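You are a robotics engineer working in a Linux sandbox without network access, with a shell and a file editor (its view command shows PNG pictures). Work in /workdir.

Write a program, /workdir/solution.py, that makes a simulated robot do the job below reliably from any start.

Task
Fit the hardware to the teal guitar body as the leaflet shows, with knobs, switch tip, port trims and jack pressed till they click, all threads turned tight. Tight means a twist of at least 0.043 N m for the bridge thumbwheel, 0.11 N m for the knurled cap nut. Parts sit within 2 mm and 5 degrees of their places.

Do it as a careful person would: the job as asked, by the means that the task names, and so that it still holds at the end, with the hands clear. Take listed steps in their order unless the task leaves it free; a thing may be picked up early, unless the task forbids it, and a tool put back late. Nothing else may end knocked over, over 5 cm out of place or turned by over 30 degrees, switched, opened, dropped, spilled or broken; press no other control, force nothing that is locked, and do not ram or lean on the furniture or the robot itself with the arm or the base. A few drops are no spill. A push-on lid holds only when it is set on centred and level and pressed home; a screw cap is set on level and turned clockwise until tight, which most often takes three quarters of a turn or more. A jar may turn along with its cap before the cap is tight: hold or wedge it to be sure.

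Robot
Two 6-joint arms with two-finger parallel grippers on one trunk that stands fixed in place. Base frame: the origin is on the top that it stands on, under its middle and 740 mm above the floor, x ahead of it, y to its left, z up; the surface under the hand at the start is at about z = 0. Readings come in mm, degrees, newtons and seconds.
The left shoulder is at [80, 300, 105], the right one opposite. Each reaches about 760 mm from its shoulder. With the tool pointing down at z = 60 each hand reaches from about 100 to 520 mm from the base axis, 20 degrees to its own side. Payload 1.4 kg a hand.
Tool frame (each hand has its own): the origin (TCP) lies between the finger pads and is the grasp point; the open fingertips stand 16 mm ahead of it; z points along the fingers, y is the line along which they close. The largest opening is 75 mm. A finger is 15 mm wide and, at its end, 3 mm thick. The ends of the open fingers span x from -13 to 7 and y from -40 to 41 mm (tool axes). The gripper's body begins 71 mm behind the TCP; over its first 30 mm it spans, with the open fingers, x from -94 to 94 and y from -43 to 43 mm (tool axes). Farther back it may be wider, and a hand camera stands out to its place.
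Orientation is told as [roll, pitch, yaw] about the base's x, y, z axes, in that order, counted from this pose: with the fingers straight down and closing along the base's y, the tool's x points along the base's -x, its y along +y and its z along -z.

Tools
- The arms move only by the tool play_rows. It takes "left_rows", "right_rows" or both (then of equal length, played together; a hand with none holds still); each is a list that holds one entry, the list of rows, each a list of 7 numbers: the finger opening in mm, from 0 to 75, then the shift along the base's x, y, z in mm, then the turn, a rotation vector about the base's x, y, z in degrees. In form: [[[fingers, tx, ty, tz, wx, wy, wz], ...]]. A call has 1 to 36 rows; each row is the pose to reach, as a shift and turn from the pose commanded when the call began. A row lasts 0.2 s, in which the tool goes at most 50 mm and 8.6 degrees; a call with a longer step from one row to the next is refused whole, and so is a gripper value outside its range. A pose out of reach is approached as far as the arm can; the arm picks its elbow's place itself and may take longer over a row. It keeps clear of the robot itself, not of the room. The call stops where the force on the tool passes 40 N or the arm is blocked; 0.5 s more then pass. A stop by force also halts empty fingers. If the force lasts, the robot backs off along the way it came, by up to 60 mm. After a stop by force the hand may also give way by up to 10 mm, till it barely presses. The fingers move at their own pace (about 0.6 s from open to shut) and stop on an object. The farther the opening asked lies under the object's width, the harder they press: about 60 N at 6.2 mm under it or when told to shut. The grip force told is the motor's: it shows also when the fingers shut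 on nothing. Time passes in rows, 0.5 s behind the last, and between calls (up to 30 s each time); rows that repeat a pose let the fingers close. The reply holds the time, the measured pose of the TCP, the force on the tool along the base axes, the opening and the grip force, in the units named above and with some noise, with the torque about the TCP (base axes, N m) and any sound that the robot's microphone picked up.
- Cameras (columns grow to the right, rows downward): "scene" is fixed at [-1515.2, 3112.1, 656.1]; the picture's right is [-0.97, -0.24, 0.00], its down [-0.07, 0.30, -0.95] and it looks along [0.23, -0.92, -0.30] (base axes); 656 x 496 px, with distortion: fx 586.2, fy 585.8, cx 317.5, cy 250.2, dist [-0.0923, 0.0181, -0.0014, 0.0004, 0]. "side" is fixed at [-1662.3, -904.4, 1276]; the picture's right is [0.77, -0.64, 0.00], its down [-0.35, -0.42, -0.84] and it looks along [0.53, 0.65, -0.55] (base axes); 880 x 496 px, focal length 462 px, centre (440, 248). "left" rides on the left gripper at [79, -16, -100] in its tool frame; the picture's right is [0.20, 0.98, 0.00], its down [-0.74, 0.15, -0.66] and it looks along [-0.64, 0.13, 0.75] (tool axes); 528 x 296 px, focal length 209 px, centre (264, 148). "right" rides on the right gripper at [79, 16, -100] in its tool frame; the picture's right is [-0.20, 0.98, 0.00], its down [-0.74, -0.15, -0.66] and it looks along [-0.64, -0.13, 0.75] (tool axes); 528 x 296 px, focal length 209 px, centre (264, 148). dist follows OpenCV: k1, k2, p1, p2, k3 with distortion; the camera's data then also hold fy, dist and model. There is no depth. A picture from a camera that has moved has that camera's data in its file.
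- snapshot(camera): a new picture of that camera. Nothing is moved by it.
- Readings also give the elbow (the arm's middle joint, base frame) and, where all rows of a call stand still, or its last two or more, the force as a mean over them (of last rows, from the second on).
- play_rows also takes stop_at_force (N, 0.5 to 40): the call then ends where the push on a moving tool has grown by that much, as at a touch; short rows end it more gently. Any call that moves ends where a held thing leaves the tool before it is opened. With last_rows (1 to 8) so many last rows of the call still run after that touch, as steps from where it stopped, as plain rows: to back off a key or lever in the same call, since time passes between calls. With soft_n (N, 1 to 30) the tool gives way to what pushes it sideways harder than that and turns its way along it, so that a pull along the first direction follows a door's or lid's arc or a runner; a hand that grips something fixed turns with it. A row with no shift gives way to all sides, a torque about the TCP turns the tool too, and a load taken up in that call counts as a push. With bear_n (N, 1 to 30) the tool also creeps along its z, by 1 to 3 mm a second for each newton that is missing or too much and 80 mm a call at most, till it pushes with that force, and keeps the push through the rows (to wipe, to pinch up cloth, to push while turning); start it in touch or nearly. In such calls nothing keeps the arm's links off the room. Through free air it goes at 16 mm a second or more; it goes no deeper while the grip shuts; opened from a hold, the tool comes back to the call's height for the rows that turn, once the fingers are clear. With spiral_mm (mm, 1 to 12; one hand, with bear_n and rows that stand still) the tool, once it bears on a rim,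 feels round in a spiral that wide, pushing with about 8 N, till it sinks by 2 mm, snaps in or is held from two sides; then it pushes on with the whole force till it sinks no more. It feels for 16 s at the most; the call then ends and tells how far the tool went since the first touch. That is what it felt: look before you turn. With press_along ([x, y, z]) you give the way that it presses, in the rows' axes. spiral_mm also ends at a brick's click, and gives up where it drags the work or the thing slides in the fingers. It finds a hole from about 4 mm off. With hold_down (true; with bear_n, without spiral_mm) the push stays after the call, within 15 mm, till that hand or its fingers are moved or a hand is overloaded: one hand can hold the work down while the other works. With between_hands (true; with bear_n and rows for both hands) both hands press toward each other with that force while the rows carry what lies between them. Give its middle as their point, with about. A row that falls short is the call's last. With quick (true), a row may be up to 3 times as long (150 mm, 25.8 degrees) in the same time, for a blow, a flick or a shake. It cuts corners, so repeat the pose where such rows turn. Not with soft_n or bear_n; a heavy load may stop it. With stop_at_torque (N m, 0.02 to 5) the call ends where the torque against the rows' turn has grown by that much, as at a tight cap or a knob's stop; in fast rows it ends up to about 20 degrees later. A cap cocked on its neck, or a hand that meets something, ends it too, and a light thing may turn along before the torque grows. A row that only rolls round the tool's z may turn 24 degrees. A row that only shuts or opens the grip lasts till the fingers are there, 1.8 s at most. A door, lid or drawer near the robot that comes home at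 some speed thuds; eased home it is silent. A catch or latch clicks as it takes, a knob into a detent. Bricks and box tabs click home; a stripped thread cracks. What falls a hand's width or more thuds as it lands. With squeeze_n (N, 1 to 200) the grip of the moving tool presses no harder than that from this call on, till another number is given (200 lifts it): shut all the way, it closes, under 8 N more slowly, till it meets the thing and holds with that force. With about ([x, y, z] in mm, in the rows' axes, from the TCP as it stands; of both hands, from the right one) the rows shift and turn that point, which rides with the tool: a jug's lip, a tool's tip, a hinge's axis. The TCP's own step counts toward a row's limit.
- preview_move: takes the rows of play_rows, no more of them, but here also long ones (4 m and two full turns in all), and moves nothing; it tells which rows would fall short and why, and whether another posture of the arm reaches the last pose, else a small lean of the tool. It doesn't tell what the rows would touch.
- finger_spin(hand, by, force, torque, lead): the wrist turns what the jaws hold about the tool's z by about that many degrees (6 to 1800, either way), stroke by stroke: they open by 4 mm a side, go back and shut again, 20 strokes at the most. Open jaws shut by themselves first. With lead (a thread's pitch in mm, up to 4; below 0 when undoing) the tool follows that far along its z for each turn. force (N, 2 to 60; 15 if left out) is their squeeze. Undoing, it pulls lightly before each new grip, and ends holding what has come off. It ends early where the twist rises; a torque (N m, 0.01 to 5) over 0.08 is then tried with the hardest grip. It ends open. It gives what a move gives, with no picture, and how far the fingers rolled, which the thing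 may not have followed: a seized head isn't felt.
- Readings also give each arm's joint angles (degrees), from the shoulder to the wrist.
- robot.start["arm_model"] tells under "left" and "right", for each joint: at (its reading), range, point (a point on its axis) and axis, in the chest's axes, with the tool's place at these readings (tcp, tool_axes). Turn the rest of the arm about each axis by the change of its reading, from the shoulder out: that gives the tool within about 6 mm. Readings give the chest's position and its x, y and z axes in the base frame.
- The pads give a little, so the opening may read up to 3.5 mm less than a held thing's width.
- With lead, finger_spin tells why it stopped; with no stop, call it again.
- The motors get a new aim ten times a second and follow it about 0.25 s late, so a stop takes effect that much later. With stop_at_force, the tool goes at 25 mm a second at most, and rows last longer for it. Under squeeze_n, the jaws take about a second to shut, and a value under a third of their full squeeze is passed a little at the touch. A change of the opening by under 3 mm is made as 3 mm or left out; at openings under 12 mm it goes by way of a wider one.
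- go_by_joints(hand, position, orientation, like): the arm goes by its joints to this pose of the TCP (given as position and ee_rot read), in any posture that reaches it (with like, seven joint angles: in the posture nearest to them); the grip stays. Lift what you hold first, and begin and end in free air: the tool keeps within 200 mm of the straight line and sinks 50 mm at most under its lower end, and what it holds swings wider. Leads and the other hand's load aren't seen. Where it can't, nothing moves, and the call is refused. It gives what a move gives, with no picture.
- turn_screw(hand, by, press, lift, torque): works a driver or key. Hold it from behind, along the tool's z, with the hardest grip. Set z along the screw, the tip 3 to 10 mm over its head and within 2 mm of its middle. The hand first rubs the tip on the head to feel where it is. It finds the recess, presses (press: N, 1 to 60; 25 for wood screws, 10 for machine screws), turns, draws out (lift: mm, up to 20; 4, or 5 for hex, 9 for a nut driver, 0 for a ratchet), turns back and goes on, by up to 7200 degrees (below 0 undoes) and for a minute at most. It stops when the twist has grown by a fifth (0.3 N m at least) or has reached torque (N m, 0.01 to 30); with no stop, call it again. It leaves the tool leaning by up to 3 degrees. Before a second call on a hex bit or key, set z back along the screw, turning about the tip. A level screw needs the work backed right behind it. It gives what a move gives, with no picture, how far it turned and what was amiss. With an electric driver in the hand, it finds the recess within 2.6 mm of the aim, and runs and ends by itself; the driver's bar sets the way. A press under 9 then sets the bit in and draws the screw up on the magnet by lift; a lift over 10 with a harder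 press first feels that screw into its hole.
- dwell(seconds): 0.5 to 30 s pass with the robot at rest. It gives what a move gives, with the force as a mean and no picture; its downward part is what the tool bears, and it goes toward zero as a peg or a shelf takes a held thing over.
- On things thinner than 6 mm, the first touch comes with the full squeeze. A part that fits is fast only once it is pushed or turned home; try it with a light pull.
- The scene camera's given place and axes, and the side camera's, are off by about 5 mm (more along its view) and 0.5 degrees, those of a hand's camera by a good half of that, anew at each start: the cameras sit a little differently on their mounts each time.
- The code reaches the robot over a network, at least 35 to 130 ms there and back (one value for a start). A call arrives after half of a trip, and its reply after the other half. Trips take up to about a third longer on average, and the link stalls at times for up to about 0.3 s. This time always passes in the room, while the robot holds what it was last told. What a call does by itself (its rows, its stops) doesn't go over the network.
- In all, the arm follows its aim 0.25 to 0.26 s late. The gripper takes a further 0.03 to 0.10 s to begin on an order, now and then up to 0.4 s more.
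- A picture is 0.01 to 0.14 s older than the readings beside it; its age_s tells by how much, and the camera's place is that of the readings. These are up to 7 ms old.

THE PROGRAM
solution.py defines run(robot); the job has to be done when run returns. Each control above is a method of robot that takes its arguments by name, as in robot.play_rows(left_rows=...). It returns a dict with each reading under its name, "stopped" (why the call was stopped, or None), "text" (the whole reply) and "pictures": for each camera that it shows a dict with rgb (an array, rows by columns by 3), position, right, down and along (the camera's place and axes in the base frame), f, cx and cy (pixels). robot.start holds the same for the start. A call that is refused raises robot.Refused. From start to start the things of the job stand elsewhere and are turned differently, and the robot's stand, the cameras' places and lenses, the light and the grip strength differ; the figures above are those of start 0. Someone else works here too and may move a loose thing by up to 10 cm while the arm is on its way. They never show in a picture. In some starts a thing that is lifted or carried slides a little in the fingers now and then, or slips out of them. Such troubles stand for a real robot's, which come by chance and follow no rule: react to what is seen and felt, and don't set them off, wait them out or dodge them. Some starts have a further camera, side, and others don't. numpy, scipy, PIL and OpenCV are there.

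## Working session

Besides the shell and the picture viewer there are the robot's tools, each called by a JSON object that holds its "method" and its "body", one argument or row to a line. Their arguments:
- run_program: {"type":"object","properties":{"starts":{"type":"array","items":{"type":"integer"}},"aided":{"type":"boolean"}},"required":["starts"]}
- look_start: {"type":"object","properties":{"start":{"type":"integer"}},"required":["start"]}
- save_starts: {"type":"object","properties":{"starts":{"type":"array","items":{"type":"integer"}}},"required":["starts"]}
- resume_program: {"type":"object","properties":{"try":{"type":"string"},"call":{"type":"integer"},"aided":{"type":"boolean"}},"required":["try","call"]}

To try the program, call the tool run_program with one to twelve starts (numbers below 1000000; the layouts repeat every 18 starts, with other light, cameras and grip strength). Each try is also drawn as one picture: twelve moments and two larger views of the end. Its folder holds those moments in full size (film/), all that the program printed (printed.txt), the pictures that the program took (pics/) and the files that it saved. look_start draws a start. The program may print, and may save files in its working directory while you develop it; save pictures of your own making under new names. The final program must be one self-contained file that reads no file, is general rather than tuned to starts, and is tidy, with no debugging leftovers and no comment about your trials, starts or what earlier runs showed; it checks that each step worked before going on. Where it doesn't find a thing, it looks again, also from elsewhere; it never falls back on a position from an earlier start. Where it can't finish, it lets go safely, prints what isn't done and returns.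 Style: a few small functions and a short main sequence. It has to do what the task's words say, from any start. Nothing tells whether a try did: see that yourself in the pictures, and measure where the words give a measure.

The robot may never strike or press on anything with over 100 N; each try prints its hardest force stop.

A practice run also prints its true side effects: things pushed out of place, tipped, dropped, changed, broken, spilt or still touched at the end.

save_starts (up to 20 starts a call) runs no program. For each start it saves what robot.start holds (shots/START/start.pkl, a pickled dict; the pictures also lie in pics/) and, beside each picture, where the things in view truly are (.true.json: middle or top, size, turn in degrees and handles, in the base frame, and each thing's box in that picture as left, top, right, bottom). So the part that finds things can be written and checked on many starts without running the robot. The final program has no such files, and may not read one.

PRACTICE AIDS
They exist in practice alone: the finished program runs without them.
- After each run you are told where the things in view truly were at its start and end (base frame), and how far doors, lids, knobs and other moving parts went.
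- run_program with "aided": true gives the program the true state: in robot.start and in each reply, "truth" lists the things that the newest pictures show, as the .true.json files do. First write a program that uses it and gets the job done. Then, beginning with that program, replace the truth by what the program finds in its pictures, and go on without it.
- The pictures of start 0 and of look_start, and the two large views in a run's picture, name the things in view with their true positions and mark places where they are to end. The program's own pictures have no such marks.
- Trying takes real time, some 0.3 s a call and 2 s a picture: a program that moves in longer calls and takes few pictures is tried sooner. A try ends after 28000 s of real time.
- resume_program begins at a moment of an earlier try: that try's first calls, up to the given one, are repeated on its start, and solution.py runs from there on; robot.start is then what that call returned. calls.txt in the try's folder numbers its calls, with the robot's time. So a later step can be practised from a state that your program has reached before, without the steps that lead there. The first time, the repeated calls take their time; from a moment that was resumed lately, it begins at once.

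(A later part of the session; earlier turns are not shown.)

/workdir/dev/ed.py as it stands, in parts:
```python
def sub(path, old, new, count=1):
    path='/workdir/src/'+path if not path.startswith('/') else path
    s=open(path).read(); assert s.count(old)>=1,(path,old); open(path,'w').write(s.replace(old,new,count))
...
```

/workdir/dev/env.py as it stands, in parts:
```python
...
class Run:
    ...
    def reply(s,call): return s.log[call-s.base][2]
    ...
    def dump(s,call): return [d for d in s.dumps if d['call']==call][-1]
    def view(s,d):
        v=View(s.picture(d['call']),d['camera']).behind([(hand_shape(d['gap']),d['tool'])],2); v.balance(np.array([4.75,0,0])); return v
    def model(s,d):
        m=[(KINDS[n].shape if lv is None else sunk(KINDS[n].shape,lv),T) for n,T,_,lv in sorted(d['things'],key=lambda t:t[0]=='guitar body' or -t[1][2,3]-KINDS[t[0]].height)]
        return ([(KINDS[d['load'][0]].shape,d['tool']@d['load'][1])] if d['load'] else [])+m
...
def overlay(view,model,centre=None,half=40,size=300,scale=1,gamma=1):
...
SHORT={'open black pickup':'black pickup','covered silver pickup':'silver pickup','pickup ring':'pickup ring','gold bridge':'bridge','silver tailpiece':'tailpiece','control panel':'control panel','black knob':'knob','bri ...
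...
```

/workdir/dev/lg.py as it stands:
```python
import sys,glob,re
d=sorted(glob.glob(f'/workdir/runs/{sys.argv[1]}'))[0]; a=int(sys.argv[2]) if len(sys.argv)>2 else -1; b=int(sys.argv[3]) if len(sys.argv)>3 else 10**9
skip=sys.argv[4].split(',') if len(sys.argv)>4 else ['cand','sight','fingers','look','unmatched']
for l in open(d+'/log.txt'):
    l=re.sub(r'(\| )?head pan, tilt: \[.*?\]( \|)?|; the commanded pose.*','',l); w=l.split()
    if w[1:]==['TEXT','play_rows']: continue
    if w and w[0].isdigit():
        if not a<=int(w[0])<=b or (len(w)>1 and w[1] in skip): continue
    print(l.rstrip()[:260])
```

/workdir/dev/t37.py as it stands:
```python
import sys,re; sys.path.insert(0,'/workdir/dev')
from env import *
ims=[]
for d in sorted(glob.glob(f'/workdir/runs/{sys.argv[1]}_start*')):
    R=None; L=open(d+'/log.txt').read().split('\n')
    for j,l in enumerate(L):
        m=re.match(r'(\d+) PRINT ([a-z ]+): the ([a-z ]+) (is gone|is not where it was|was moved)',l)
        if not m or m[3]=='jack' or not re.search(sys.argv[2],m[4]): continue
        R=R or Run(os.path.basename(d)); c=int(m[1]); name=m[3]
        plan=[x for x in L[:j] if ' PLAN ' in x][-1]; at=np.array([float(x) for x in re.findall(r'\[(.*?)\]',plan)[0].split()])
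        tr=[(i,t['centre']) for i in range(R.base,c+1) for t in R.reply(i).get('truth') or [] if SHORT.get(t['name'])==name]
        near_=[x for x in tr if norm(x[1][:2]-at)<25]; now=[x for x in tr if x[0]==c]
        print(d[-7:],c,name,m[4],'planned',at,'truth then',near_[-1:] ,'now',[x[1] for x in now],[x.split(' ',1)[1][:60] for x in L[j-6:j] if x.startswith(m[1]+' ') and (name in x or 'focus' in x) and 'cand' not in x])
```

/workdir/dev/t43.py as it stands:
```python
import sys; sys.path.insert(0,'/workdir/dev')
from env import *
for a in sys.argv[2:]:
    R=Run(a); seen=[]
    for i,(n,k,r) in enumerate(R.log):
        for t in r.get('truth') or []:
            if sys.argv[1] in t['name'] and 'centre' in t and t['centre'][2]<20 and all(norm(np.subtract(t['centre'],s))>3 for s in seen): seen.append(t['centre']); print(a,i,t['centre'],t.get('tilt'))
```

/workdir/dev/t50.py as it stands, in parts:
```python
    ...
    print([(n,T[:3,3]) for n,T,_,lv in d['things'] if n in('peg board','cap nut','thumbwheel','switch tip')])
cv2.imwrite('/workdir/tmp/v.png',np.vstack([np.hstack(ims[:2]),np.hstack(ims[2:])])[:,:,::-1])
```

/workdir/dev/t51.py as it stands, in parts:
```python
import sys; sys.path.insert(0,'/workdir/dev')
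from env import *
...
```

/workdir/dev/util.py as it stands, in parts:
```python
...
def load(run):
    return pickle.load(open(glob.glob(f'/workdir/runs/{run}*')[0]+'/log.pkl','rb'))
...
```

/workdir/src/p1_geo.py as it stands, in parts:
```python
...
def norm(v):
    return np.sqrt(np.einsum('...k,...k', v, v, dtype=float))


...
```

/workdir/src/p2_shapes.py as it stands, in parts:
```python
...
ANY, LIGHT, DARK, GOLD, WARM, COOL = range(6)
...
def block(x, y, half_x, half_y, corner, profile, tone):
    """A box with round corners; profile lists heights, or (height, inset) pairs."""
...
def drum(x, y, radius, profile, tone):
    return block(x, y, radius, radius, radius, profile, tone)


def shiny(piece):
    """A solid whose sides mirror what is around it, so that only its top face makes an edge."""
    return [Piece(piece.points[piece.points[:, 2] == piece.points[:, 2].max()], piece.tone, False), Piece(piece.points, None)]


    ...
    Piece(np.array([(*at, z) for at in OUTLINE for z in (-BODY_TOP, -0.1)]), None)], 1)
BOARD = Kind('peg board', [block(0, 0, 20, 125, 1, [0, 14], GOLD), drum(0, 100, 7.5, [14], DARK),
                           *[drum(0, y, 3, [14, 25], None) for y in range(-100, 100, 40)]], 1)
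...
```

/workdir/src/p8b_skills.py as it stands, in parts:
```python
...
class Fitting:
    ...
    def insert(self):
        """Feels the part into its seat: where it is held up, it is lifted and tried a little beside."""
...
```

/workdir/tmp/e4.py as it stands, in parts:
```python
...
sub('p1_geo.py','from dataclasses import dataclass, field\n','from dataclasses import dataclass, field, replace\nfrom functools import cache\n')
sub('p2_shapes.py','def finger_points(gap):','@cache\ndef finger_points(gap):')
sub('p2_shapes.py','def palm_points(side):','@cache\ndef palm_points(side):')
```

```bash
cd /workdir; cat > /tmp/e.py <<'EOF'
import sys; sys.path.insert(0,'/workdir/dev')
from ed import *
sub('p2_shapes.py',"[block(0, 0, 20, 125, 1, [0, 14], GOLD), drum(0, 100, 7.5, [14], DARK),","[*shiny(block(0, 0, 20, 125, 1, [0, 14], GOLD)), drum(0, 100, 7.5, [14], DARK),")
sub('p2_shapes.py','"""A solid whose sides mirror what is around it, so that only its top face makes an edge."""','"""A solid whose sides look like what is around it, so that only its top face makes an edge."""')
EOF
cat dev/ed.py; python3 /tmp/e.py; for r in 37 38 39 40 41 45 47 50 53; do echo == $r; grep "PRINT" runs/020_start$r/log.txt | cut -c1-150 | head -8; done; grep PRINT runs/020_start44/log.txt | tail -8
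```

```text
def sub(path, old, new, count=1):
    path='/workdir/src/'+path if not path.startswith('/') else path
    s=open(path).read(); assert s.count(old)>=1,(path,old); open(path,'w').write(s.replace(old,new,count))
def between(path, a, b, new):
    path='/workdir/src/'+path
    s=open(path).read(); i=s.index(a); j=s.index(b,i) if b else len(s); open(path,'w').write(s[:i]+new+s[j:])
== 37
129 PRINT silver pickup: the silver pickup is gone
133 PRINT silver pickup: something is in the way of the silver pickup
135 PRINT silver pickup: something is in the way of the silver pickup
== 38
1024 PRINT knob: the knob was moved
== 39
== 40
829 PRINT bridge: the bridge is gone
831 PRINT bridge: the bridge is gone
== 41
345 PRINT cap nut: the cap nut is gone
1423 PRINT small port trim: the small port trim is not where it was
== 45
== 47
133 PRINT silver pickup: the silver pickup is gone
== 50
825 PRINT bridge: the bridge is gone
952 PRINT switch tip: the switch tip is gone
1175 PRINT knob: the left arm fell short
== 53
1242 PRINT large port trim: the large port trim is gone
640 PRINT thumbwheel: the thumbwheel is gone
648 PRINT thumbwheel: the thumbwheel is gone
749 PRINT FAILED no thumbwheel was found
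800 PRINT thumbwheel: the thumbwheel is gone
897 PRINT FAILED no thumbwheel was found
1516 PRINT jack: the jack is not where it was
1519 PRINT jack: the jack is gone
1672 PRINT FAILED no jack was found
```

```bash
cd /workdir; python3 dev/t37.py 020 'gone|not where|moved' 2>&1 | cut -c1-230 | grep -v "cap nut\|thumbwheel" | head -60
```

```text
start37 129 silver pickup is gone planned [ 389.8 -387.3] truth then [(127, [395.0, -387.0, 12.0])] now [[331.0, -401.0, 12.0]] ['gone silver pickup [389.8 -387.3] 0.23']
start38 1024 knob was moved planned [466. 250.] truth then [(1024, [459.0, 231.0, 9.0])] now [[459.0, 231.0, 9.0], [257.0, 123.0, 51.0]] ['sight knob 0.65 273 4.88 [0.32 -1.43 -1.08 -0.43 -0.28 -0.40', 'sight knob 1.00 50 1.72 [-1
start40 829 bridge is gone planned [289.9 485.3] truth then [(827, [291.0, 486.0, 6.0])] now [[251.0, 559.0, 6.0]] ['gone bridge [289.9 485.3] 0.11', 'new bridge [257.3 543.0] 164.1 0.65', 'sight bridge 0.81 258 0.81 [-0.16 -0.84 
start40 831 bridge is gone planned [257.3 542.9] truth then [(831, [251.0, 559.0, 6.0])] now [[251.0, 559.0, 6.0]] ['sight bridge 0.50 282 15.2 [-9.17 14.6 -7.13 0.01 -0.35 0.93', 'gone bridge [257.2 542.8] 0.16']
start41 1423 small port trim is not where it was planned [332.6 702. ] truth then [(1420, [341.0, 700.0, 8.0])] now [[347.0, 760.0, 8.0]] ['new small port trim [340.1 761.2] 1.21 0.65', 'sight small port trim 0.74 194 0.41 [-0.21 
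start43 115 silver pickup is gone planned [593.5 -99.2] truth then [(113, [601.0, -97.0, 12.0])] now [[661.0, -104.0, 12.0]] ['unmatched silver pickup 0.13 275 -0.03']
start47 133 silver pickup is gone planned [ 409.7 -579.5] truth then [(131, [407.0, -580.0, 12.0])] now [[421.0, -528.0, 12.0]] ['unmatched silver pickup 0.08 286 -0.08', 'gone silver pickup [409.7 -579.5] 0.20']
start50 825 bridge is gone planned [543.5 410.4] truth then [(825, [557.0, 416.0, 6.0])] now [[557.0, 416.0, 6.0]] ['sight bridge 0.63 276 8.48 [7.85 2.79 -3.38 0.69 0.48 0.31]']
start50 952 switch tip is gone planned [ 410.1 -309.4] truth then [(952, [425.0, -305.0, 29.0])] now [[425.0, -305.0, 29.0]] ['sight switch tip 0.56 348 6.60 [1.38 -2.30 -2.89 0.02 2.41 -']
start53 1242 large port trim is gone planned [267.6 584.2] truth then [(1239, [268.0, 586.0, 8.0])] now [[314.0, 628.0, 7.0]] ['unmatched large port trim 0.03 153 -0.05', 'gone large port trim [267.6 584.2] 0.18']
```

```bash
cd /workdir; python3 dev/lg.py 020_start44 1508 1525 fingers | cut -c1-200 | head -70; python3 dev/lg.py 020_start44 1525 1672 fingers,look,sight,unmatched | grep -i "jack" | cut -c1-200 | head -40
```

```text
1508 load True 0.96 32 [-0.00 -0.00 -0.00 -0.00 -0.00 0.00]
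1508 focus 0.74 896 [-0.01 -0.20 0.97 0.22 0.34 -0.03]
1508 locate control panel 0.75 238 [0.14 -0.04 0.00 0.00 -0.00 -0.07]
1508 PRESSED 0.11 True
1511 focus 0.72 1084 [0.27 0.13 -0.54 -0.14 -0.17 0.04]
1511 INSPECT knob 0.88 54 1.45 [0.37 -0.03 1.21 -0.71 -1.22 0.02]
1511 locate knob 0.86 54 [0.86 -0.05 0.00 -0.00 -0.00 0.01]
1511 CHECKPOINT knob real 2249 cpu 213
1511 PLAN jack right 336.3 False 39.0 39.0 [546.8 -661.0] 35
1513 sight jack 0.72 122 2.11 [-1.15 1.27 1.60 0.02 0.07 0.92]
1513 look right [-37.2 57.2 38.3 42.3 3.75 3.24] [0.61 0.13] 1
1515 focus 0.01 106 [2.55 -0.39 0.09 -0.00 -0.00 -0.05]
1516 unmatched jack 0.05 104 -0.04
1516 sight thumbwheel 0.99 84 10.5 [-0.81 7.29 4.98 0.49 -0.23 1.13]
1516 gone jack [546.6 -661.0] 0.10
1516 look right [-37.5 61.1 38.6 41.0 4.51 3.91] [0.61 0.13] 1
1516 focus 0.02 104 [3.11 -2.34 0.21 -0.00 -0.00 0.03]
1516 PRINT jack: the jack is not where it was
1517 PLAN jack right 532.3 False 39.0 39.0 [546.6 -661.0] 35
1519 unmatched jack 0.01 115 0.00
1519 look right [-37.4 59.2 34.1 44.4 4.49 4.15] [0.61 0.13] 0
1519 PRINT jack: the jack is gone
1521 sight thumbwheel 0.59 83 3.93 [8.04 -7.59 -8.14 0.11 0.25 -0.53]
1521 look right [-38.7 25.0 64.6 68.6 13.5 50.5] [0.61 0.13] 1
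1523 sight thumbwheel 0.57 123 3.58 [9.31 -6.98 -9.77 0.18 0.04 0.80]
1523 look right [-44.6 16.5 73.6 60.0 7.80 39.4] [0.65 0.13] 1
1525 sight knob 0.69 598 5.12 [0.61 -0.36 0.90 -0.15 -0.84 -0.19]
1525 sight thumbwheel 0.63 231 5.77 [13.6 -4.30 -14.1 -0.01 -0.26 0.33]
1525 look right [-37.9 12.7 81.2 74.0 -8.10 89.4] [0.65 0.12] 2
1597 cand jack 24 [417.9 62.9] 0.52 0.36 52 0.44 [0.05 0.16 -0.33]
1672 PRINT FAILED no jack was found
1672 CHECKPOINT jack real 2526 cpu 272
```

```bash
cd /workdir; cat > dev/t52.py <<'EOF'
import sys; sys.path.insert(0,'/workdir/dev')
from env import *
R=Run(sys.argv[1]); ims=[]
for c in map(int,sys.argv[2].split(',')):
    d=R.dump(c); v=R.view(d); ims.append(overlay(v,R.model(d),scale=1.5))
    print(c,[(t['name'],t['centre'],t.get('yaw'),t.get('tilt')) for t in R.reply(c).get('truth',[]) if len(sys.argv)>3 and sys.argv[3] in t['name']])
ims+=[ims[0]*0]*(len(ims)%2)
cv2.imwrite('/workdir/tmp/v.png',np.vstack([np.hstack(ims[k:k+2]) for k in range(0,len(ims),2)])[:,:,::-1])
EOF
python3 dev/t52.py 020_start44 1513,1516,1519,1521 jack; python3 dev/t43.py jack 020_start44
```

```text
1513 [('jack socket', [551.0, -669.0, 10.0], 150.0, 80)]
1516 [('jack socket', [570.0, -733.0, 10.0], -180.0, 80)]
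1519 [('jack socket', [570.0, -733.0, 10.0], -180.0, 80)]
1521 [('jack socket', [570.0, -733.0, 10.0], -180.0, 80)]
020_start44 0 [551.0, -669.0, 10.0] 80
020_start44 1514 [570.0, -733.0, 10.0] 80
```

View /workdir/tmp/v.png

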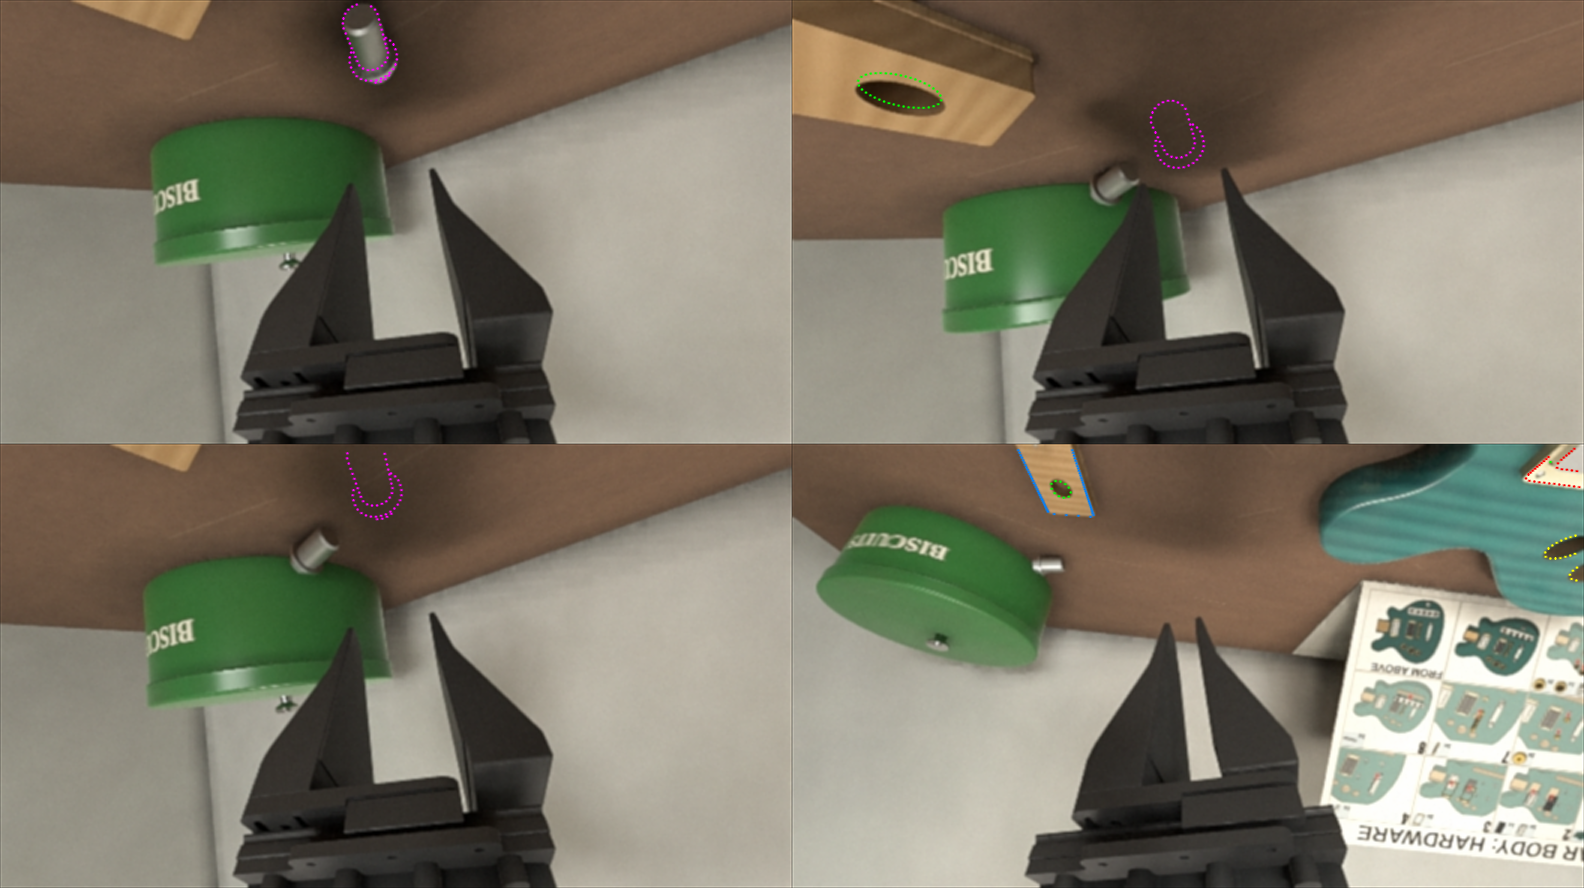

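```bash
cd /workdir; cat dev/t43.py; cat dev/slips.py | head -40; ls shots | head -30; ls shots/0; python3 - <<'EOF'
import json,glob
for s in (8,7):
    seen={}
    for f in glob.glob(f'/workdir/shots/{s}/pics/*.true.json'):
        d=json.load(open(f))
        for t in (d if isinstance(d,list) else d.get('things',d)):
            seen[(t['name'],tuple(t.get('centre',t.get('top',[]))))]=t.get('size')
    print(s,seen)
EOF
```

```text
import sys; sys.path.insert(0,'/workdir/dev')
from env import *
for a in sys.argv[2:]:
    R=Run(a); seen=[]
    for i,(n,k,r) in enumerate(R.log):
        for t in r.get('truth') or []:
            if sys.argv[1] in t['name'] and 'centre' in t and t['centre'][2]<20 and all(norm(np.subtract(t['centre'],s))>3 for s in seen): seen.append(t['centre']); print(a,i,t['centre'],t.get('tilt'))
import sys; sys.path.insert(0,'/workdir/dev')
from env import *
for dd in sorted(d for p in sys.argv[1:] for d in glob.glob(f'/workdir/runs/{p}_*')):
    if 'left the tool' not in open(dd+'/log.txt').read(): continue
    R=Run(os.path.basename(dd))
    for i,(n,k,r) in enumerate(R.log):
        if 'left the tool' in str(r.get('stopped')):
            h='left' if 'left_rows' in k else 'right'
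            g=max(j for j in range(i) if R.log[j][1].get('squeeze_n')==60)
            name=[l for l in open(dd+'/log.txt') if ' PLAN ' in l and int(l.split()[0])<=i+R.base][-1].split(' PLAN ')[1].split(' left')[0].split(' right')[0]
            p=np.array(r[h+'_position']); print(dd[-11:],i+R.base,name,r['stopped'][:18],'calls after grasp',i-g,'time %.1f'%(r['time']-R.log[g][2]['time']),'grasp at',np.round(R.log[g][2][h+'_position']),'tool',p.round(),'gap',r[h+'_finger_gap'],r.get('heard'))
            out=[]
            for j in range(i,min(i+25,len(R.log))):
                ts=[t for t in R.log[j][2].get('truth') or [] if SHORT.get(t['name'])==name and 'centre' in t and norm(np.subtract(t['centre'][:2],p[:2]))<200]
                for t in ts:
                    if (t['centre'],t['tilt']) not in out: out.append((t['centre'],t['tilt']))
            print('     ',out[:3])
0
1
10
11
12
13
14
15
16
17
2
3
4
5
6
7
8
9
pics
start.pkl
8 {('open black pickup', (78.0, -455.0, 12.0)): [38.0, 70.0, 23.0], ('covered silver pickup', (257.0, -608.0, 12.0)): [38.0, 70.0, 23.0], ('pickup ring', (325.0, -809.0, 4.0)): [46.0, 91.0, 8.0], ('pickup ring', (450.0, -547.0, 4.0)): [46.0, 91.0, 8.0], ('gold bridge', (352.0, 235.0, 6.0)): [13.0, 87.0, 12.0], ('silver tailpiece', (525.0, 113.0, 6.0)): [18.0, 102.0, 12.0], ('control panel', (436.0, -79.0, 18.0)): [176.0, 35.0, 37.0], ('black knob', (513.0, 50.0, 9.0)): [19.0, 19.0, 18.0], ('black knob', (477.0, 166.0, 9.0)): [19.0, 19.0, 18.0], ('jack socket', (551.0, -669.0, 10.0)): [22.0, 22.0, 30.0], ('large port trim', (419.0, 66.0, 8.0)): [39.0, 39.0, 15.0], ('small port trim', (186.0, -59.0, 8.0)): [31.0, 31.0, 15.0], ('teal guitar body', (358.0, -299.0, 29.0)): [367.0, 334.0, 58.0], ('hardware leaflet', (642.0, -187.0, 133.0)): [420.0,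 193.0, 265.0], ('peg board', (367.0, -693.0, 13.0)): [40.0, 250.0, 25.0]}
7 {('open black pickup', (446.0, 18.0, 12.0)): [38.0, 70.0, 23.0], ('covered silver pickup', (601.0, -97.0, 12.0)): [38.0, 70.0, 23.0], ('pickup ring', (300.0, -225.0, 4.0)): [46.0, 91.0, 8.0], ('pickup ring', (127.0, 57.0, 4.0)): [46.0, 91.0, 8.0], ('gold bridge', (177.0, 517.0, 6.0)): [13.0, 87.0, 12.0], ('silver tailpiece', (532.0, 643.0, 6.0)): [18.0, 102.0, 12.0], ('control panel', (383.0, 575.0, 18.0)): [176.0, 35.0, 37.0], ('black knob', (527.0, 548.0, 9.0)): [19.0, 19.0, 18.0], ('knurled cap nut', (392.0, -91.0, 27.0)): [16.0, 16.0, 14.0], ('amber switch tip', (432.0, -88.0, 29.0)): [10.0, 10.0, 17.0], ('small port trim', (535.0, 781.0, 8.0)): [31.0, 31.0, 15.0], ('teal guitar body', (358.0, 301.0, 29.0)): [367.0, 334.0, 58.0], ('lid', (615.0, -250.0, 88.0)): [202.0, 202.0, 34.0], ('hardware leaflet', (644.0, 300.0, 133.0)): [420.0, 193.0, 265.0], ('peg board', (372.0, -93.0, 13.0)): [40.0, 250.0, 25.0], ('biscuit tin', (615.0, -250.0, 43.0)): [196.0, 196.0, 85.0]}
```

```bash
cd /workdir; cat > dev/t53.py <<'EOF'
"""moves by someone: all runs"""
import sys; sys.path.insert(0,'/workdir/dev')
from env import *
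for dd in sorted(d for p in sys.argv[1:] for d in glob.glob(f'/workdir/runs/{p}_*')):
    try: R=Run(os.path.basename(dd))
    except Exception: continue
    if R.base: continue
    loose=[]; t0=None
    log=open(dd+'/log.txt').read().splitlines()
    plans=[(int(l.split()[0]),l) for l in log if ' PLAN ' in l]
    first={}
    for i,(n,k,r) in enumerate(R.log):
        for t in r.get('truth') or []:
            if t['name'] in SHORT and 'centre' in t and t['centre'][2]<20 and t['name'] not in('teal guitar body',):
                key=t['name']; L=first.setdefault(key,[])
                if all(norm(np.subtract(t['centre'],s[1]))>3 for s in L): L.append((i,t['centre'],t.get('yaw')))
    grasps=[(i,np.array(r[('left' if 'left_rows' in k else 'right')+'_position'])) for i,(n,k,r) in enumerate(R.log) if k.get('squeeze_n') in (60,200)]
    for name,L in first.items():
        for j,(i,c,y) in enumerate(L):
            prev=[(ii,cc,yy) for ii,cc,yy in L[:j] if 12<norm(np.subtract(c,cc))<105]
            if prev and i>60 and not any(gi<i and norm(gp[:2]-c[:2])<45 for gi,gp in grasps) and not any(gi<i and norm(gp[:2]-prev[-1][1][:2])<30 for gi,gp in grasps):
                cc=prev[-1][1]; rad=lambda p:min(norm(np.subtract(p[:2],(60,s))) for s in (300,-300))
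                print(dd[-11:],i,name,cc,'->',c,'d %.0f'%norm(np.subtract(c,cc)),'radius %.0f -> %.0f'%(rad(cc),rad(c)),'yaw',prev[-1][2],y)
EOF
python3 dev/t53.py 013 014 015 016 017 018 019 020 2>&1 | cut -c1-170
```

```text
/013_start0 107 open black pickup [153.0, -444.0, 12.0] -> [130.0, -490.0, 12.0] d 51 radius 171 -> 202 yaw 109.0 111.0
/013_start3 127 pickup ring [196.0, -561.0, 4.0] -> [255.0, -571.0, 4.0] d 60 radius 294 -> 334 yaw -118.0 -125.0
/015_start2 96 open black pickup [283.0, -317.0, 12.0] -> [341.0, -300.0, 12.0] d 60 radius 224 -> 281 yaw 170.0 170.0
/015_start2 632 black knob [114.0, 679.0, 11.0] -> [128.0, 691.0, 9.0] d 19 radius 383 -> 397 yaw 48.0 -130.0
/015_start2 701 large port trim [361.0, 1370.0, -723.0] -> [376.0, 1411.0, -723.0] d 44 radius 1112 -> 1155 yaw -94.0 31.0
/015_start2 702 large port trim [361.0, 1370.0, -723.0] -> [381.0, 1416.0, -723.0] d 50 radius 1112 -> 1161 yaw -94.0 33.0
/015_start2 703 large port trim [381.0, 1416.0, -723.0] -> [414.0, 1431.0, -723.0] d 36 radius 1161 -> 1185 yaw 33.0 122.0
/015_start2 704 large port trim [414.0, 1431.0, -723.0] -> [455.0, 1419.0, -723.0] d 43 radius 1185 -> 1187 yaw 122.0 -7.0
/015_start2 705 large port trim [455.0, 1419.0, -723.0] -> [475.0, 1352.0, -723.0] d 70 radius 1187 -> 1131 yaw -7.0 55.0
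/015_start2 706 large port trim [475.0, 1352.0, -723.0] -> [478.0, 1371.0, -723.0] d 19 radius 1131 -> 1150 yaw 55.0 127.0
/015_start2 707 large port trim [478.0, 1371.0, -723.0] -> [458.0, 1417.0, -723.0] d 50 radius 1150 -> 1186 yaw 127.0 175.0
/015_start2 708 large port trim [458.0, 1417.0, -723.0] -> [478.0, 1365.0, -723.0] d 56 radius 1186 -> 1144 yaw 175.0 151.0
/015_start2 709 large port trim [458.0, 1417.0, -723.0] -> [476.0, 1356.0, -723.0] d 64 radius 1186 -> 1135 yaw 175.0 36.0
/015_start2 710 large port trim [458.0, 1417.0, -723.0] -> [362.0, 1376.0, -723.0] d 104 radius 1186 -> 1118 yaw 175.0 -106.0
/015_start2 711 large port trim [458.0, 1417.0, -723.0] -> [363.0, 1384.0, -723.0] d 101 radius 1186 -> 1126 yaw 175.0 -104.0
/015_start2 712 large port trim [363.0, 1384.0, -723.0] -> [388.0, 1421.0, -723.0] d 45 radius 1126 -> 1168 yaw -104.0 23.0
/015_start2 713 large port trim [388.0, 1421.0, -723.0] -> [464.0, 1410.0, -723.0] d 77 radius 1168 -> 1181 yaw 23.0 -179.0
/015_start2 714 large port trim [388.0, 1421.0, -723.0] -> [469.0, 1404.0, -723.0] d 83 radius 1168 -> 1177 yaw 23.0 -105.0
/015_start3 997 black knob [-27.0, -672.0, 12.0] -> [-7.0, -654.0, 12.0] d 27 radius 382 -> 360 yaw 55.0 -174.0
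/015_start3 1012 black knob [-27.0, -672.0, 12.0] -> [-8.0, -664.0, 9.0] d 21 radius 382 -> 370 yaw 55.0 152.0
/015_start3 1012 black knob [-8.0, -664.0, 9.0] -> [-27.0, -671.0, 9.0] d 20 radius 370 -> 381 yaw 152.0 4.0
/015_start3 1048 black knob [-27.0, -671.0, 9.0] -> [-9.0, -674.0, 9.0] d 18 radius 381 -> 380 yaw 4.0 151.0
/015_start3 1063 black knob [-24.0, -778.0, 9.0] -> [-7.0, -844.0, 9.0] d 68 radius 485 -> 548 yaw 144.0 117.0
/015_start3 1048 jack socket [-4.0, -644.0, 15.0] -> [-3.0, -659.0, 13.0] d 15 radius 350 -> 364 yaw -81.0 -38.0
/015_start4 1039 black knob [28.0, 782.0, 9.0] -> [6.0, 736.0, 12.0] d 51 radius 483 -> 439 yaw -148.0 115.0
/015_start4 1040 black knob [28.0, 782.0, 9.0] -> [4.0, 747.0, 9.0] d 42 radius 483 -> 450 yaw -148.0 -177.0
016_start17 80 open black pickup [330.0, -434.0, 12.0] -> [368.0, -510.0, 12.0] d 85 radius 301 -> 373 yaw -22.0 -17.0
/016_start2 1184 jack socket [254.0, -227.0, 16.0] -> [234.0, -241.0, 10.0] d 25 radius 207 -> 184 yaw -6.0 -78.0
/016_start3 167 covered silver pickup [392.0, -541.0, 12.0] -> [350.0, -533.0, 12.0] d 43 radius 410 -> 372 yaw -177.0 -177.0
/016_start3 168 covered silver pickup [350.0, -533.0, 12.0] -> [333.0, -530.0, 12.0] d 17 radius 372 -> 357 yaw -177.0 -177.0
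/016_start3 169 covered silver pickup [333.0, -530.0, 12.0] -> [293.0, -523.0, 12.0] d 41 radius 357 -> 323 yaw -177.0 -177.0
018_start23 1263 jack socket [448.0, -316.0, 10.0] -> [468.0, -341.0, 10.0] d 32 radius 388 -> 410 yaw -32.0 -8.0
018_start24 120 covered silver pickup [103.0, -54.0, 12.0] -> [142.0, -117.0, 12.0] d 74 radius 250 -> 201 yaw -79.0 -75.0
018_start24 121 covered silver pickup [142.0, -117.0, 12.0] -> [154.0, -136.0, 12.0] d 22 radius 201 -> 189 yaw -75.0 -75.0
018_start24 1097 black knob [303.0, 531.0, 9.0] -> [249.0, 507.0, 13.0] d 59 radius 335 -> 280 yaw -42.0 -100.0
018_start24 1098 black knob [303.0, 531.0, 9.0] -> [249.0, 507.0, 9.0] d 59 radius 335 -> 280 yaw -42.0 -100.0
018_start28 1117 jack socket [377.0, -559.0, 14.0] -> [368.0, -566.0, 10.0] d 12 radius 409 -> 407 yaw 59.0 -178.0
018_start29 226 pickup ring [415.0, -817.0, 4.0] -> [420.0, -845.0, 4.0] d 28 radius 627 -> 653 yaw -41.0 -49.0
018_start30 218 pickup ring [143.0, -698.0, 4.0] -> [134.0, -789.0, 4.0] d 91 radius 407 -> 495 yaw 5.0 6.0
018_start31 1204 jack socket [310.0, -568.0, 12.0] -> [296.0, -565.0, 10.0] d 14 radius 367 -> 355 yaw -86.0 -77.0
018_start32 330 control panel [374.0, 405.0, 18.0] -> [279.0, 403.0, 18.0] d 95 radius 331 -> 242 yaw 4.0 3.0
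020_start37 128 covered silver pickup [395.0, -387.0, 12.0] -> [337.0, -399.0, 12.0] d 59 radius 346 -> 294 yaw 159.0 162.0
020_start37 129 covered silver pickup [395.0, -387.0, 12.0] -> [331.0, -401.0, 12.0] d 66 radius 346 -> 289 yaw 159.0 162.0
020_start37 130 covered silver pickup [331.0, -401.0, 12.0] -> [299.0, -408.0, 12.0] d 33 radius 289 -> 262 yaw 162.0 163.0
020_start40 828 gold bridge [291.0, 486.0, 6.0] -> [255.0, 551.0, 6.0] d 74 radius 297 -> 318 yaw -60.0 -15.0
020_start40 829 gold bridge [291.0, 486.0, 6.0] -> [251.0, 559.0, 6.0] d 83 radius 297 -> 322 yaw -60.0 -15.0
020_start41 1421 small port trim [341.0, 700.0, 8.0] -> [347.0, 760.0, 8.0] d 60 radius 489 -> 542 yaw 105.0 104.0
020_start43 114 covered silver pickup [601.0, -97.0, 12.0] -> [660.0, -104.0, 12.0] d 59 radius 578 -> 631 yaw -70.0 -74.0
020_start43 116 covered silver pickup [601.0, -97.0, 12.0] -> [667.0, -105.0, 12.0] d 66 radius 578 -> 638 yaw -70.0 -74.0
020_start43 1157 black knob [406.0, 707.0, 9.0] -> [369.0, 715.0, 12.0] d 38 radius 534 -> 517 yaw -85.0 -11.0
020_start44 1514 jack socket [551.0, -669.0, 10.0] -> [570.0, -733.0, 10.0] d 67 radius 614 -> 669 yaw 150.0 -180.0
020_start47 132 covered silver pickup [407.0, -580.0, 12.0] -> [421.0, -528.0, 12.0] d 54 radius 446 -> 427 yaw -81.0 -83.0
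020_start53 1242 large port trim [268.0, 586.0, 8.0] -> [314.0, 628.0, 7.0] d 62 radius 354 -> 415 yaw -83.0 -81.0
```

```bash
cd /workdir; cat src/p8a_plan.py; cat dev/plan18.py
```

```text
# ------------------------------------------------------------------------------------ planning

TILTS = (0, 7, 14, 21, 28, 34, 39, 43, 47, 50, 54, -10, -20, -28, -35, -41)
SKEWS = (15, -15, 28, -28, 38, -38, 50, -50, 62, -62)   # closing fingers turn a flat-sided part by this much
NO_WAY = 1e6


def turned(T, turns):
    return np.array([T @ flat(yaw=yaw) for yaw in np.arange(turns) * 360 / turns])


def opened(width, by):
    return np.minimum(width + by, 75)


def holds_of(grips, lying=np.eye(4), skew=0):
    """The ways to hold a resting part: its poses in the tool's frame, its widths there, and their costs."""
    rows = [(inv(aimed(grip.point, grip.heading + skew, tilt) @ flat(-np.clip(tilt / 4, -4, 4.5), 0, -FINGERTIP)) @ lying,
             grip.width, grip.cost) for grip in grips for tilt in TILTS]
    return [np.array(column) for column in zip(*rows)]


def costs_at(arm, terrain, tools, gaps, headroom):
    """How hard it is for an arm to be at each of these poses, and above them, with the fingers at these openings."""
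    joints, higher = (arm.gauge.joints_for(flat(z=z) @ tools) for z in (0, headroom))
    room, lean = np.minimum(arm.gauge.room(joints), arm.gauge.room(higher)), 180 - tilt_of(tools)
    fingers, palm, aloof = arm.clearances(terrain, joints, gaps, loaded=False)
    snug = terrain.clearance(carry(tools, finger_points(gaps[-1] + 6)[::2]), Terrain.NARROW) < -1.5
    return (0.3 * lean + 0.02 * lean ** 2 + 70 * ramp(room, 18, 0) ** 2 + 30 * snug + 40 * ramp(palm, 25, 0)
            + 150 * ramp(aloof, 28, -2) ** 2 + sum(80 * np.exp(-(norm(joints - goal) / 20) ** 2) for goal in arm.shunned)
            + NO_WAY * ((room < 1.5) | (fingers < -1.5) | (palm < 3) | (aloof < -2)))


def costs_of(arm, terrain, parts, holds, widths, opens, headroom=12):
    """The costs of having a part at each of these poses in each of these holds, with the fingers opened by so much."""
    tools = parts[:, None] @ inv(holds)
    costs = np.full(tools.shape[:2], NO_WAY)
    likely = (tilt_of(tools) > 118) & (abs(tools[..., 2, 1]) < 0.2) & (room_in(solve_joints(inv(arm.gauge.base) @ tools)) > 1)
    for width in set(widths):
        if (index := likely & (widths == width)).any():
            costs[index] = costs_at(arm, terrain, tools[index], opened(width, np.array(opens)), headroom)
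    return costs


def slant_of(arm, parts, holds):
    """How flatly the hand's camera looks at a held part: run over drop."""
    rays = (parts[:, None] @ inv(holds) @ arm.gauge.mount - parts[:, None])[..., :3, 3]
    return norm(rays[..., :2]) / np.maximum(rays[..., 2], 20)


def free_stops(terrain, rest):
    """Poses in which a part could rest on the bench with room for the fingers, in all turns at each spot."""
    spots = raised_to(grid(np.arange(60, 500, 36), np.arange(-720, 721, 36)), 0)
    around = raised_to(grid(*[np.linspace(-1, 1, 7)] * 2), 0)
    around = around[norm(around) < 1.1] * (rest.kind.radius + 14)
    spots = spots[terrain.clearance(spots[:, None] + around, Terrain.WIDE) > -0.5]
    spots = spots[np.random.default_rng(0).permutation(len(spots))[:110]]
    return np.concatenate([turned(flat(*spot), ROUND) @ rest.pose for spot in spots])


@dataclass
class Plan:
    """A move of a thing by an arm: the open tool's pose in the thing's frame, the load, and where that goes."""
    cost: float
    arm: Arm
    thing: Thing
    stance: np.ndarray
    gap: float
    load: Load
    target: np.ndarray = None
    direct: bool = False

    def to(self, targets, costs, direct):
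        return replace(self, cost=self.cost + costs.min(), target=targets[costs.argmin()], direct=direct)


def plans_to_take(arm, terrain, thing, skews=()):
    """For each hold the easiest way to take a thing in it, as yet with nowhere to go."""
    rest, doubt, options = thing.rest, 200 * ramp(thing.place.merit, 0.3, 0.1), []
    sources = turned(thing.pose @ inv(rest.pose), rest.turns) @ rest.pose
    holds, widths, extras = holds_of(rest.grips, rest.pose)
    for skew in (0, *skews):
        loose, by = holds_of(rest.grips, rest.pose, skew)[0], 75 if skew else 13
        slewing = 80 + 2 * abs(skew) + 2 * widths * abs(np.tan(np.radians(skew))) if skew else 0
        costs, gaps = costs_of(arm, terrain, sources, loose, widths, [by]) + extras + slewing + doubt, opened(widths, by)
        stances = inv(thing.pose) @ sources[costs.argmin(0)] @ inv(loose)
        options.append([Plan(cost, arm, thing, stance, gap, Load(rest, hold, width))
                        for cost, stance, gap, hold, width in zip(costs.min(0), stances, gaps, holds, widths)])
    return [min(plans, key=lambda plan: plan.cost) for plans in zip(*options)]


def plans_by_stops(terrains, things, puts):
    """Moves to spots from where a part is brought on more easily; puts holds each arm's costs of that for each hold."""
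    rest = things[0].rest
    stops, (holds, widths, extras) = free_stops([*terrains.values()][0], rest), holds_of(rest.grips, rest.pose)

    @cache
    def at_stops(arm, index):
        return costs_of(arm, terrains[arm], stops, holds[[index]], widths[[index]], [13])[:, 0]

    onward = np.min([at_stops(arm, index) + extras[index] + costs[index]
                     for arm, costs in puts.items() for index in np.argsort(costs)[:12]], 0)
    onward = np.tile(onward.reshape(-1, rest.turns, ROUND // rest.turns).min(1), rest.turns).ravel()
    onward += 60 + 25 * ramp(stops[:, 0, 3], 150, 60)
    for arm, terrain in terrains.items():
        for thing in things:
            takes = plans_to_take(arm, terrain, thing, SKEWS * (rest.turns == 2))
            yield from (takes[index].to(stops, at_stops(arm, index) + onward, False)
                        for index in np.argsort([plan.cost for plan in takes])[:16] if takes[index].cost < NO_WAY)


def plan_move(cell, things, goal, headroom):
    """The easiest move that takes one of these parts, which rest alike, to a goal or else on the way there."""
    rest, goals = things[0].rest, turned(goal, things[0].kind.turns)
    holds, widths, extras = holds_of(rest.grips, rest.pose)
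    terrains = {arm: cell.terrain(arm) for arm in cell.arms}
    puts = {arm: 1.5 * costs_of(arm, terrains[arm], goals, holds, widths, (4, 9), headroom)
            + 35 * np.maximum(slant_of(arm, goals, holds) - 0.84, 0) + NO_WAY * (extras >= OFF_CENTRE) for arm in cell.arms}
    plans = [plan.to(goals, costs, True) for arm in cell.arms for thing in things
             for plan, costs in zip(plans_to_take(arm, terrains[arm], thing), puts[arm].T)]
    if min(plan.cost for plan in plans) > 110:
        plans += plans_by_stops(terrains, things, {arm: costs.min(0) for arm, costs in puts.items()})
    return min(plans, key=lambda plan: plan.cost)


def plan_aside(cell, arm):
    """A near pose on the bench in which the held part can be put down."""
    terrain = cell.terrain(arm)
    stops = free_stops(terrain, arm.load.rest)
    costs = costs_of(arm, terrain, stops, arm.load.hold[None], np.array([arm.load.width]), [13])[:, 0]
    return stops[np.argmin(costs + 0.1 * norm(stops[:, :3, 3] - arm.part[:3, 3]))]


STRIDE = 4   # degrees between neighbouring stances


def stances(cell, T, grip, by):
    """For each arm and tilt: the tool's poses for a grip, clockwise round the upright axis of T, and their costs."""
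    holds, widths, _ = holds_of([grip])
    parts = turned(T, 360 // STRIDE)[::-1]
    for arm in cell.arms:
        costs = costs_of(arm, cell.terrain(arm), parts, holds, widths, [by])
        yield from ((arm, parts @ inv(hold), column) for hold, column in zip(holds, costs.T))


def plan_tap(cell, top):
    """The arm and the tool's pose with which the shut fingers best press on a point."""
    arm, tools, costs = min(stances(cell, top, Grip((0, 0, 1), 0, 0), 0), key=lambda stance: stance[2].min())
    if costs.min() >= NO_WAY:
        raise Trouble('there is no room to press')
    return arm, tools[costs.argmin()]


def plan_stroke(cell, thing):
    """The arm and the row of tool poses that make the longest easy stroke on a nut."""
    runs = []
    for arm, tools, costs in stances(cell, thing.pose, thing.kind.grips[0], 9):
        for first in range(len(costs)):
            index = np.arange(first, first + 200 // STRIDE) % len(costs)
            index = index[:np.argmax(np.r_[costs[index], NO_WAY] > 150)]
            runs.append((np.sum(1 / (1 + costs[index] / 60)), arm, tools[index]))
    _, arm, tools = max(runs, key=lambda run: run[0])
    if len(tools) < 5:
        raise Trouble(f'there is no room to turn the {thing.kind.name}')
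    return arm, tools
"""plans all seats offline on the survey checkpoints"""
import sys; sys.path.insert(0,'/workdir/dev')
from env import *
def survey_cell(s):
    d=glob.glob(f'/workdir/runs/01[678]_start{s}')[0]; c=restore(sorted(glob.glob(d+'/ck*.pkl'))[0],None)
    for a in c.arms:
        a.shunned=[]; a.last_goal=np.zeros(6); a.joints=np.array([100.*a.side,0,90,70,0,0]); c.parked.add(a)
    return c
def short(n): return {'black pickup':'blk','silver pickup':'slv','pickup ring':'ring','tailpiece':'tail','cap nut':'nut','thumbwheel':'whl','bridge':'brg','control panel':'pnl','switch tip':'tip','large port trim':'LT','small port trim':'st'}.get(n,n)
def virtual(cell,seat):
    host=cell.fitted.get(seat.host,cell.body); out=[]
    for _ in range(4):
        if not cell.scene.loose(seat.kind): return out+['MISSING']
        try: p=fetch(cell,seat,host,None)
        except Trouble: return out+['NOWAY%s'%cell.scene.loose(seat.kind)[0].pose[:2,3].round()]
        out.append('%s%d/%d%s'%(p.arm.name[0],p.cost,round(180-tilt_of(p.thing.pose@p.stance)),'s' if p.gap==75 and p.load.width<60 else ''))
        cell.scene.remove([p.thing])
        if p.direct:
            T=flat(z=-seat.release)@p.target; level=BODY_TOP-T[2,3]
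            t=Thing(seat.kind,host.place,inv(host.place.pose)@T,None,sunk(seat.kind.shape,level) if level>0 else seat.kind.shape)
            cell.scene.things.append(t); cell.fitted[seat]=t; return out
        cell.scene.things+=things_at(p.load.rest,p.target@inv(p.load.rest.pose))
    return out+['LOOP']
if __name__=='__main__':
  for s in map(int,sys.argv[1:]):
    cell=survey_cell(s); t0=time.time(); line=[]
    for seat in SEATS:
        if seat.host and seat.host not in cell.fitted: continue
        o=virtual(cell,seat)
        if len(o)>1 or not o[0][1].isdigit() or int(o[0][1:].split('/')[0])>60: line.append(short(seat.kind.name)+':'+'>'.join(o))
    print(s,'by %d'%cell.body.pose[1,3],' '.join(line),'(%.0fs)'%(time.time()-t0),flush=True)
  import resource; print('max MB',resource.getrusage(resource.RUSAGE_SELF).ru_maxrss//1024)
```

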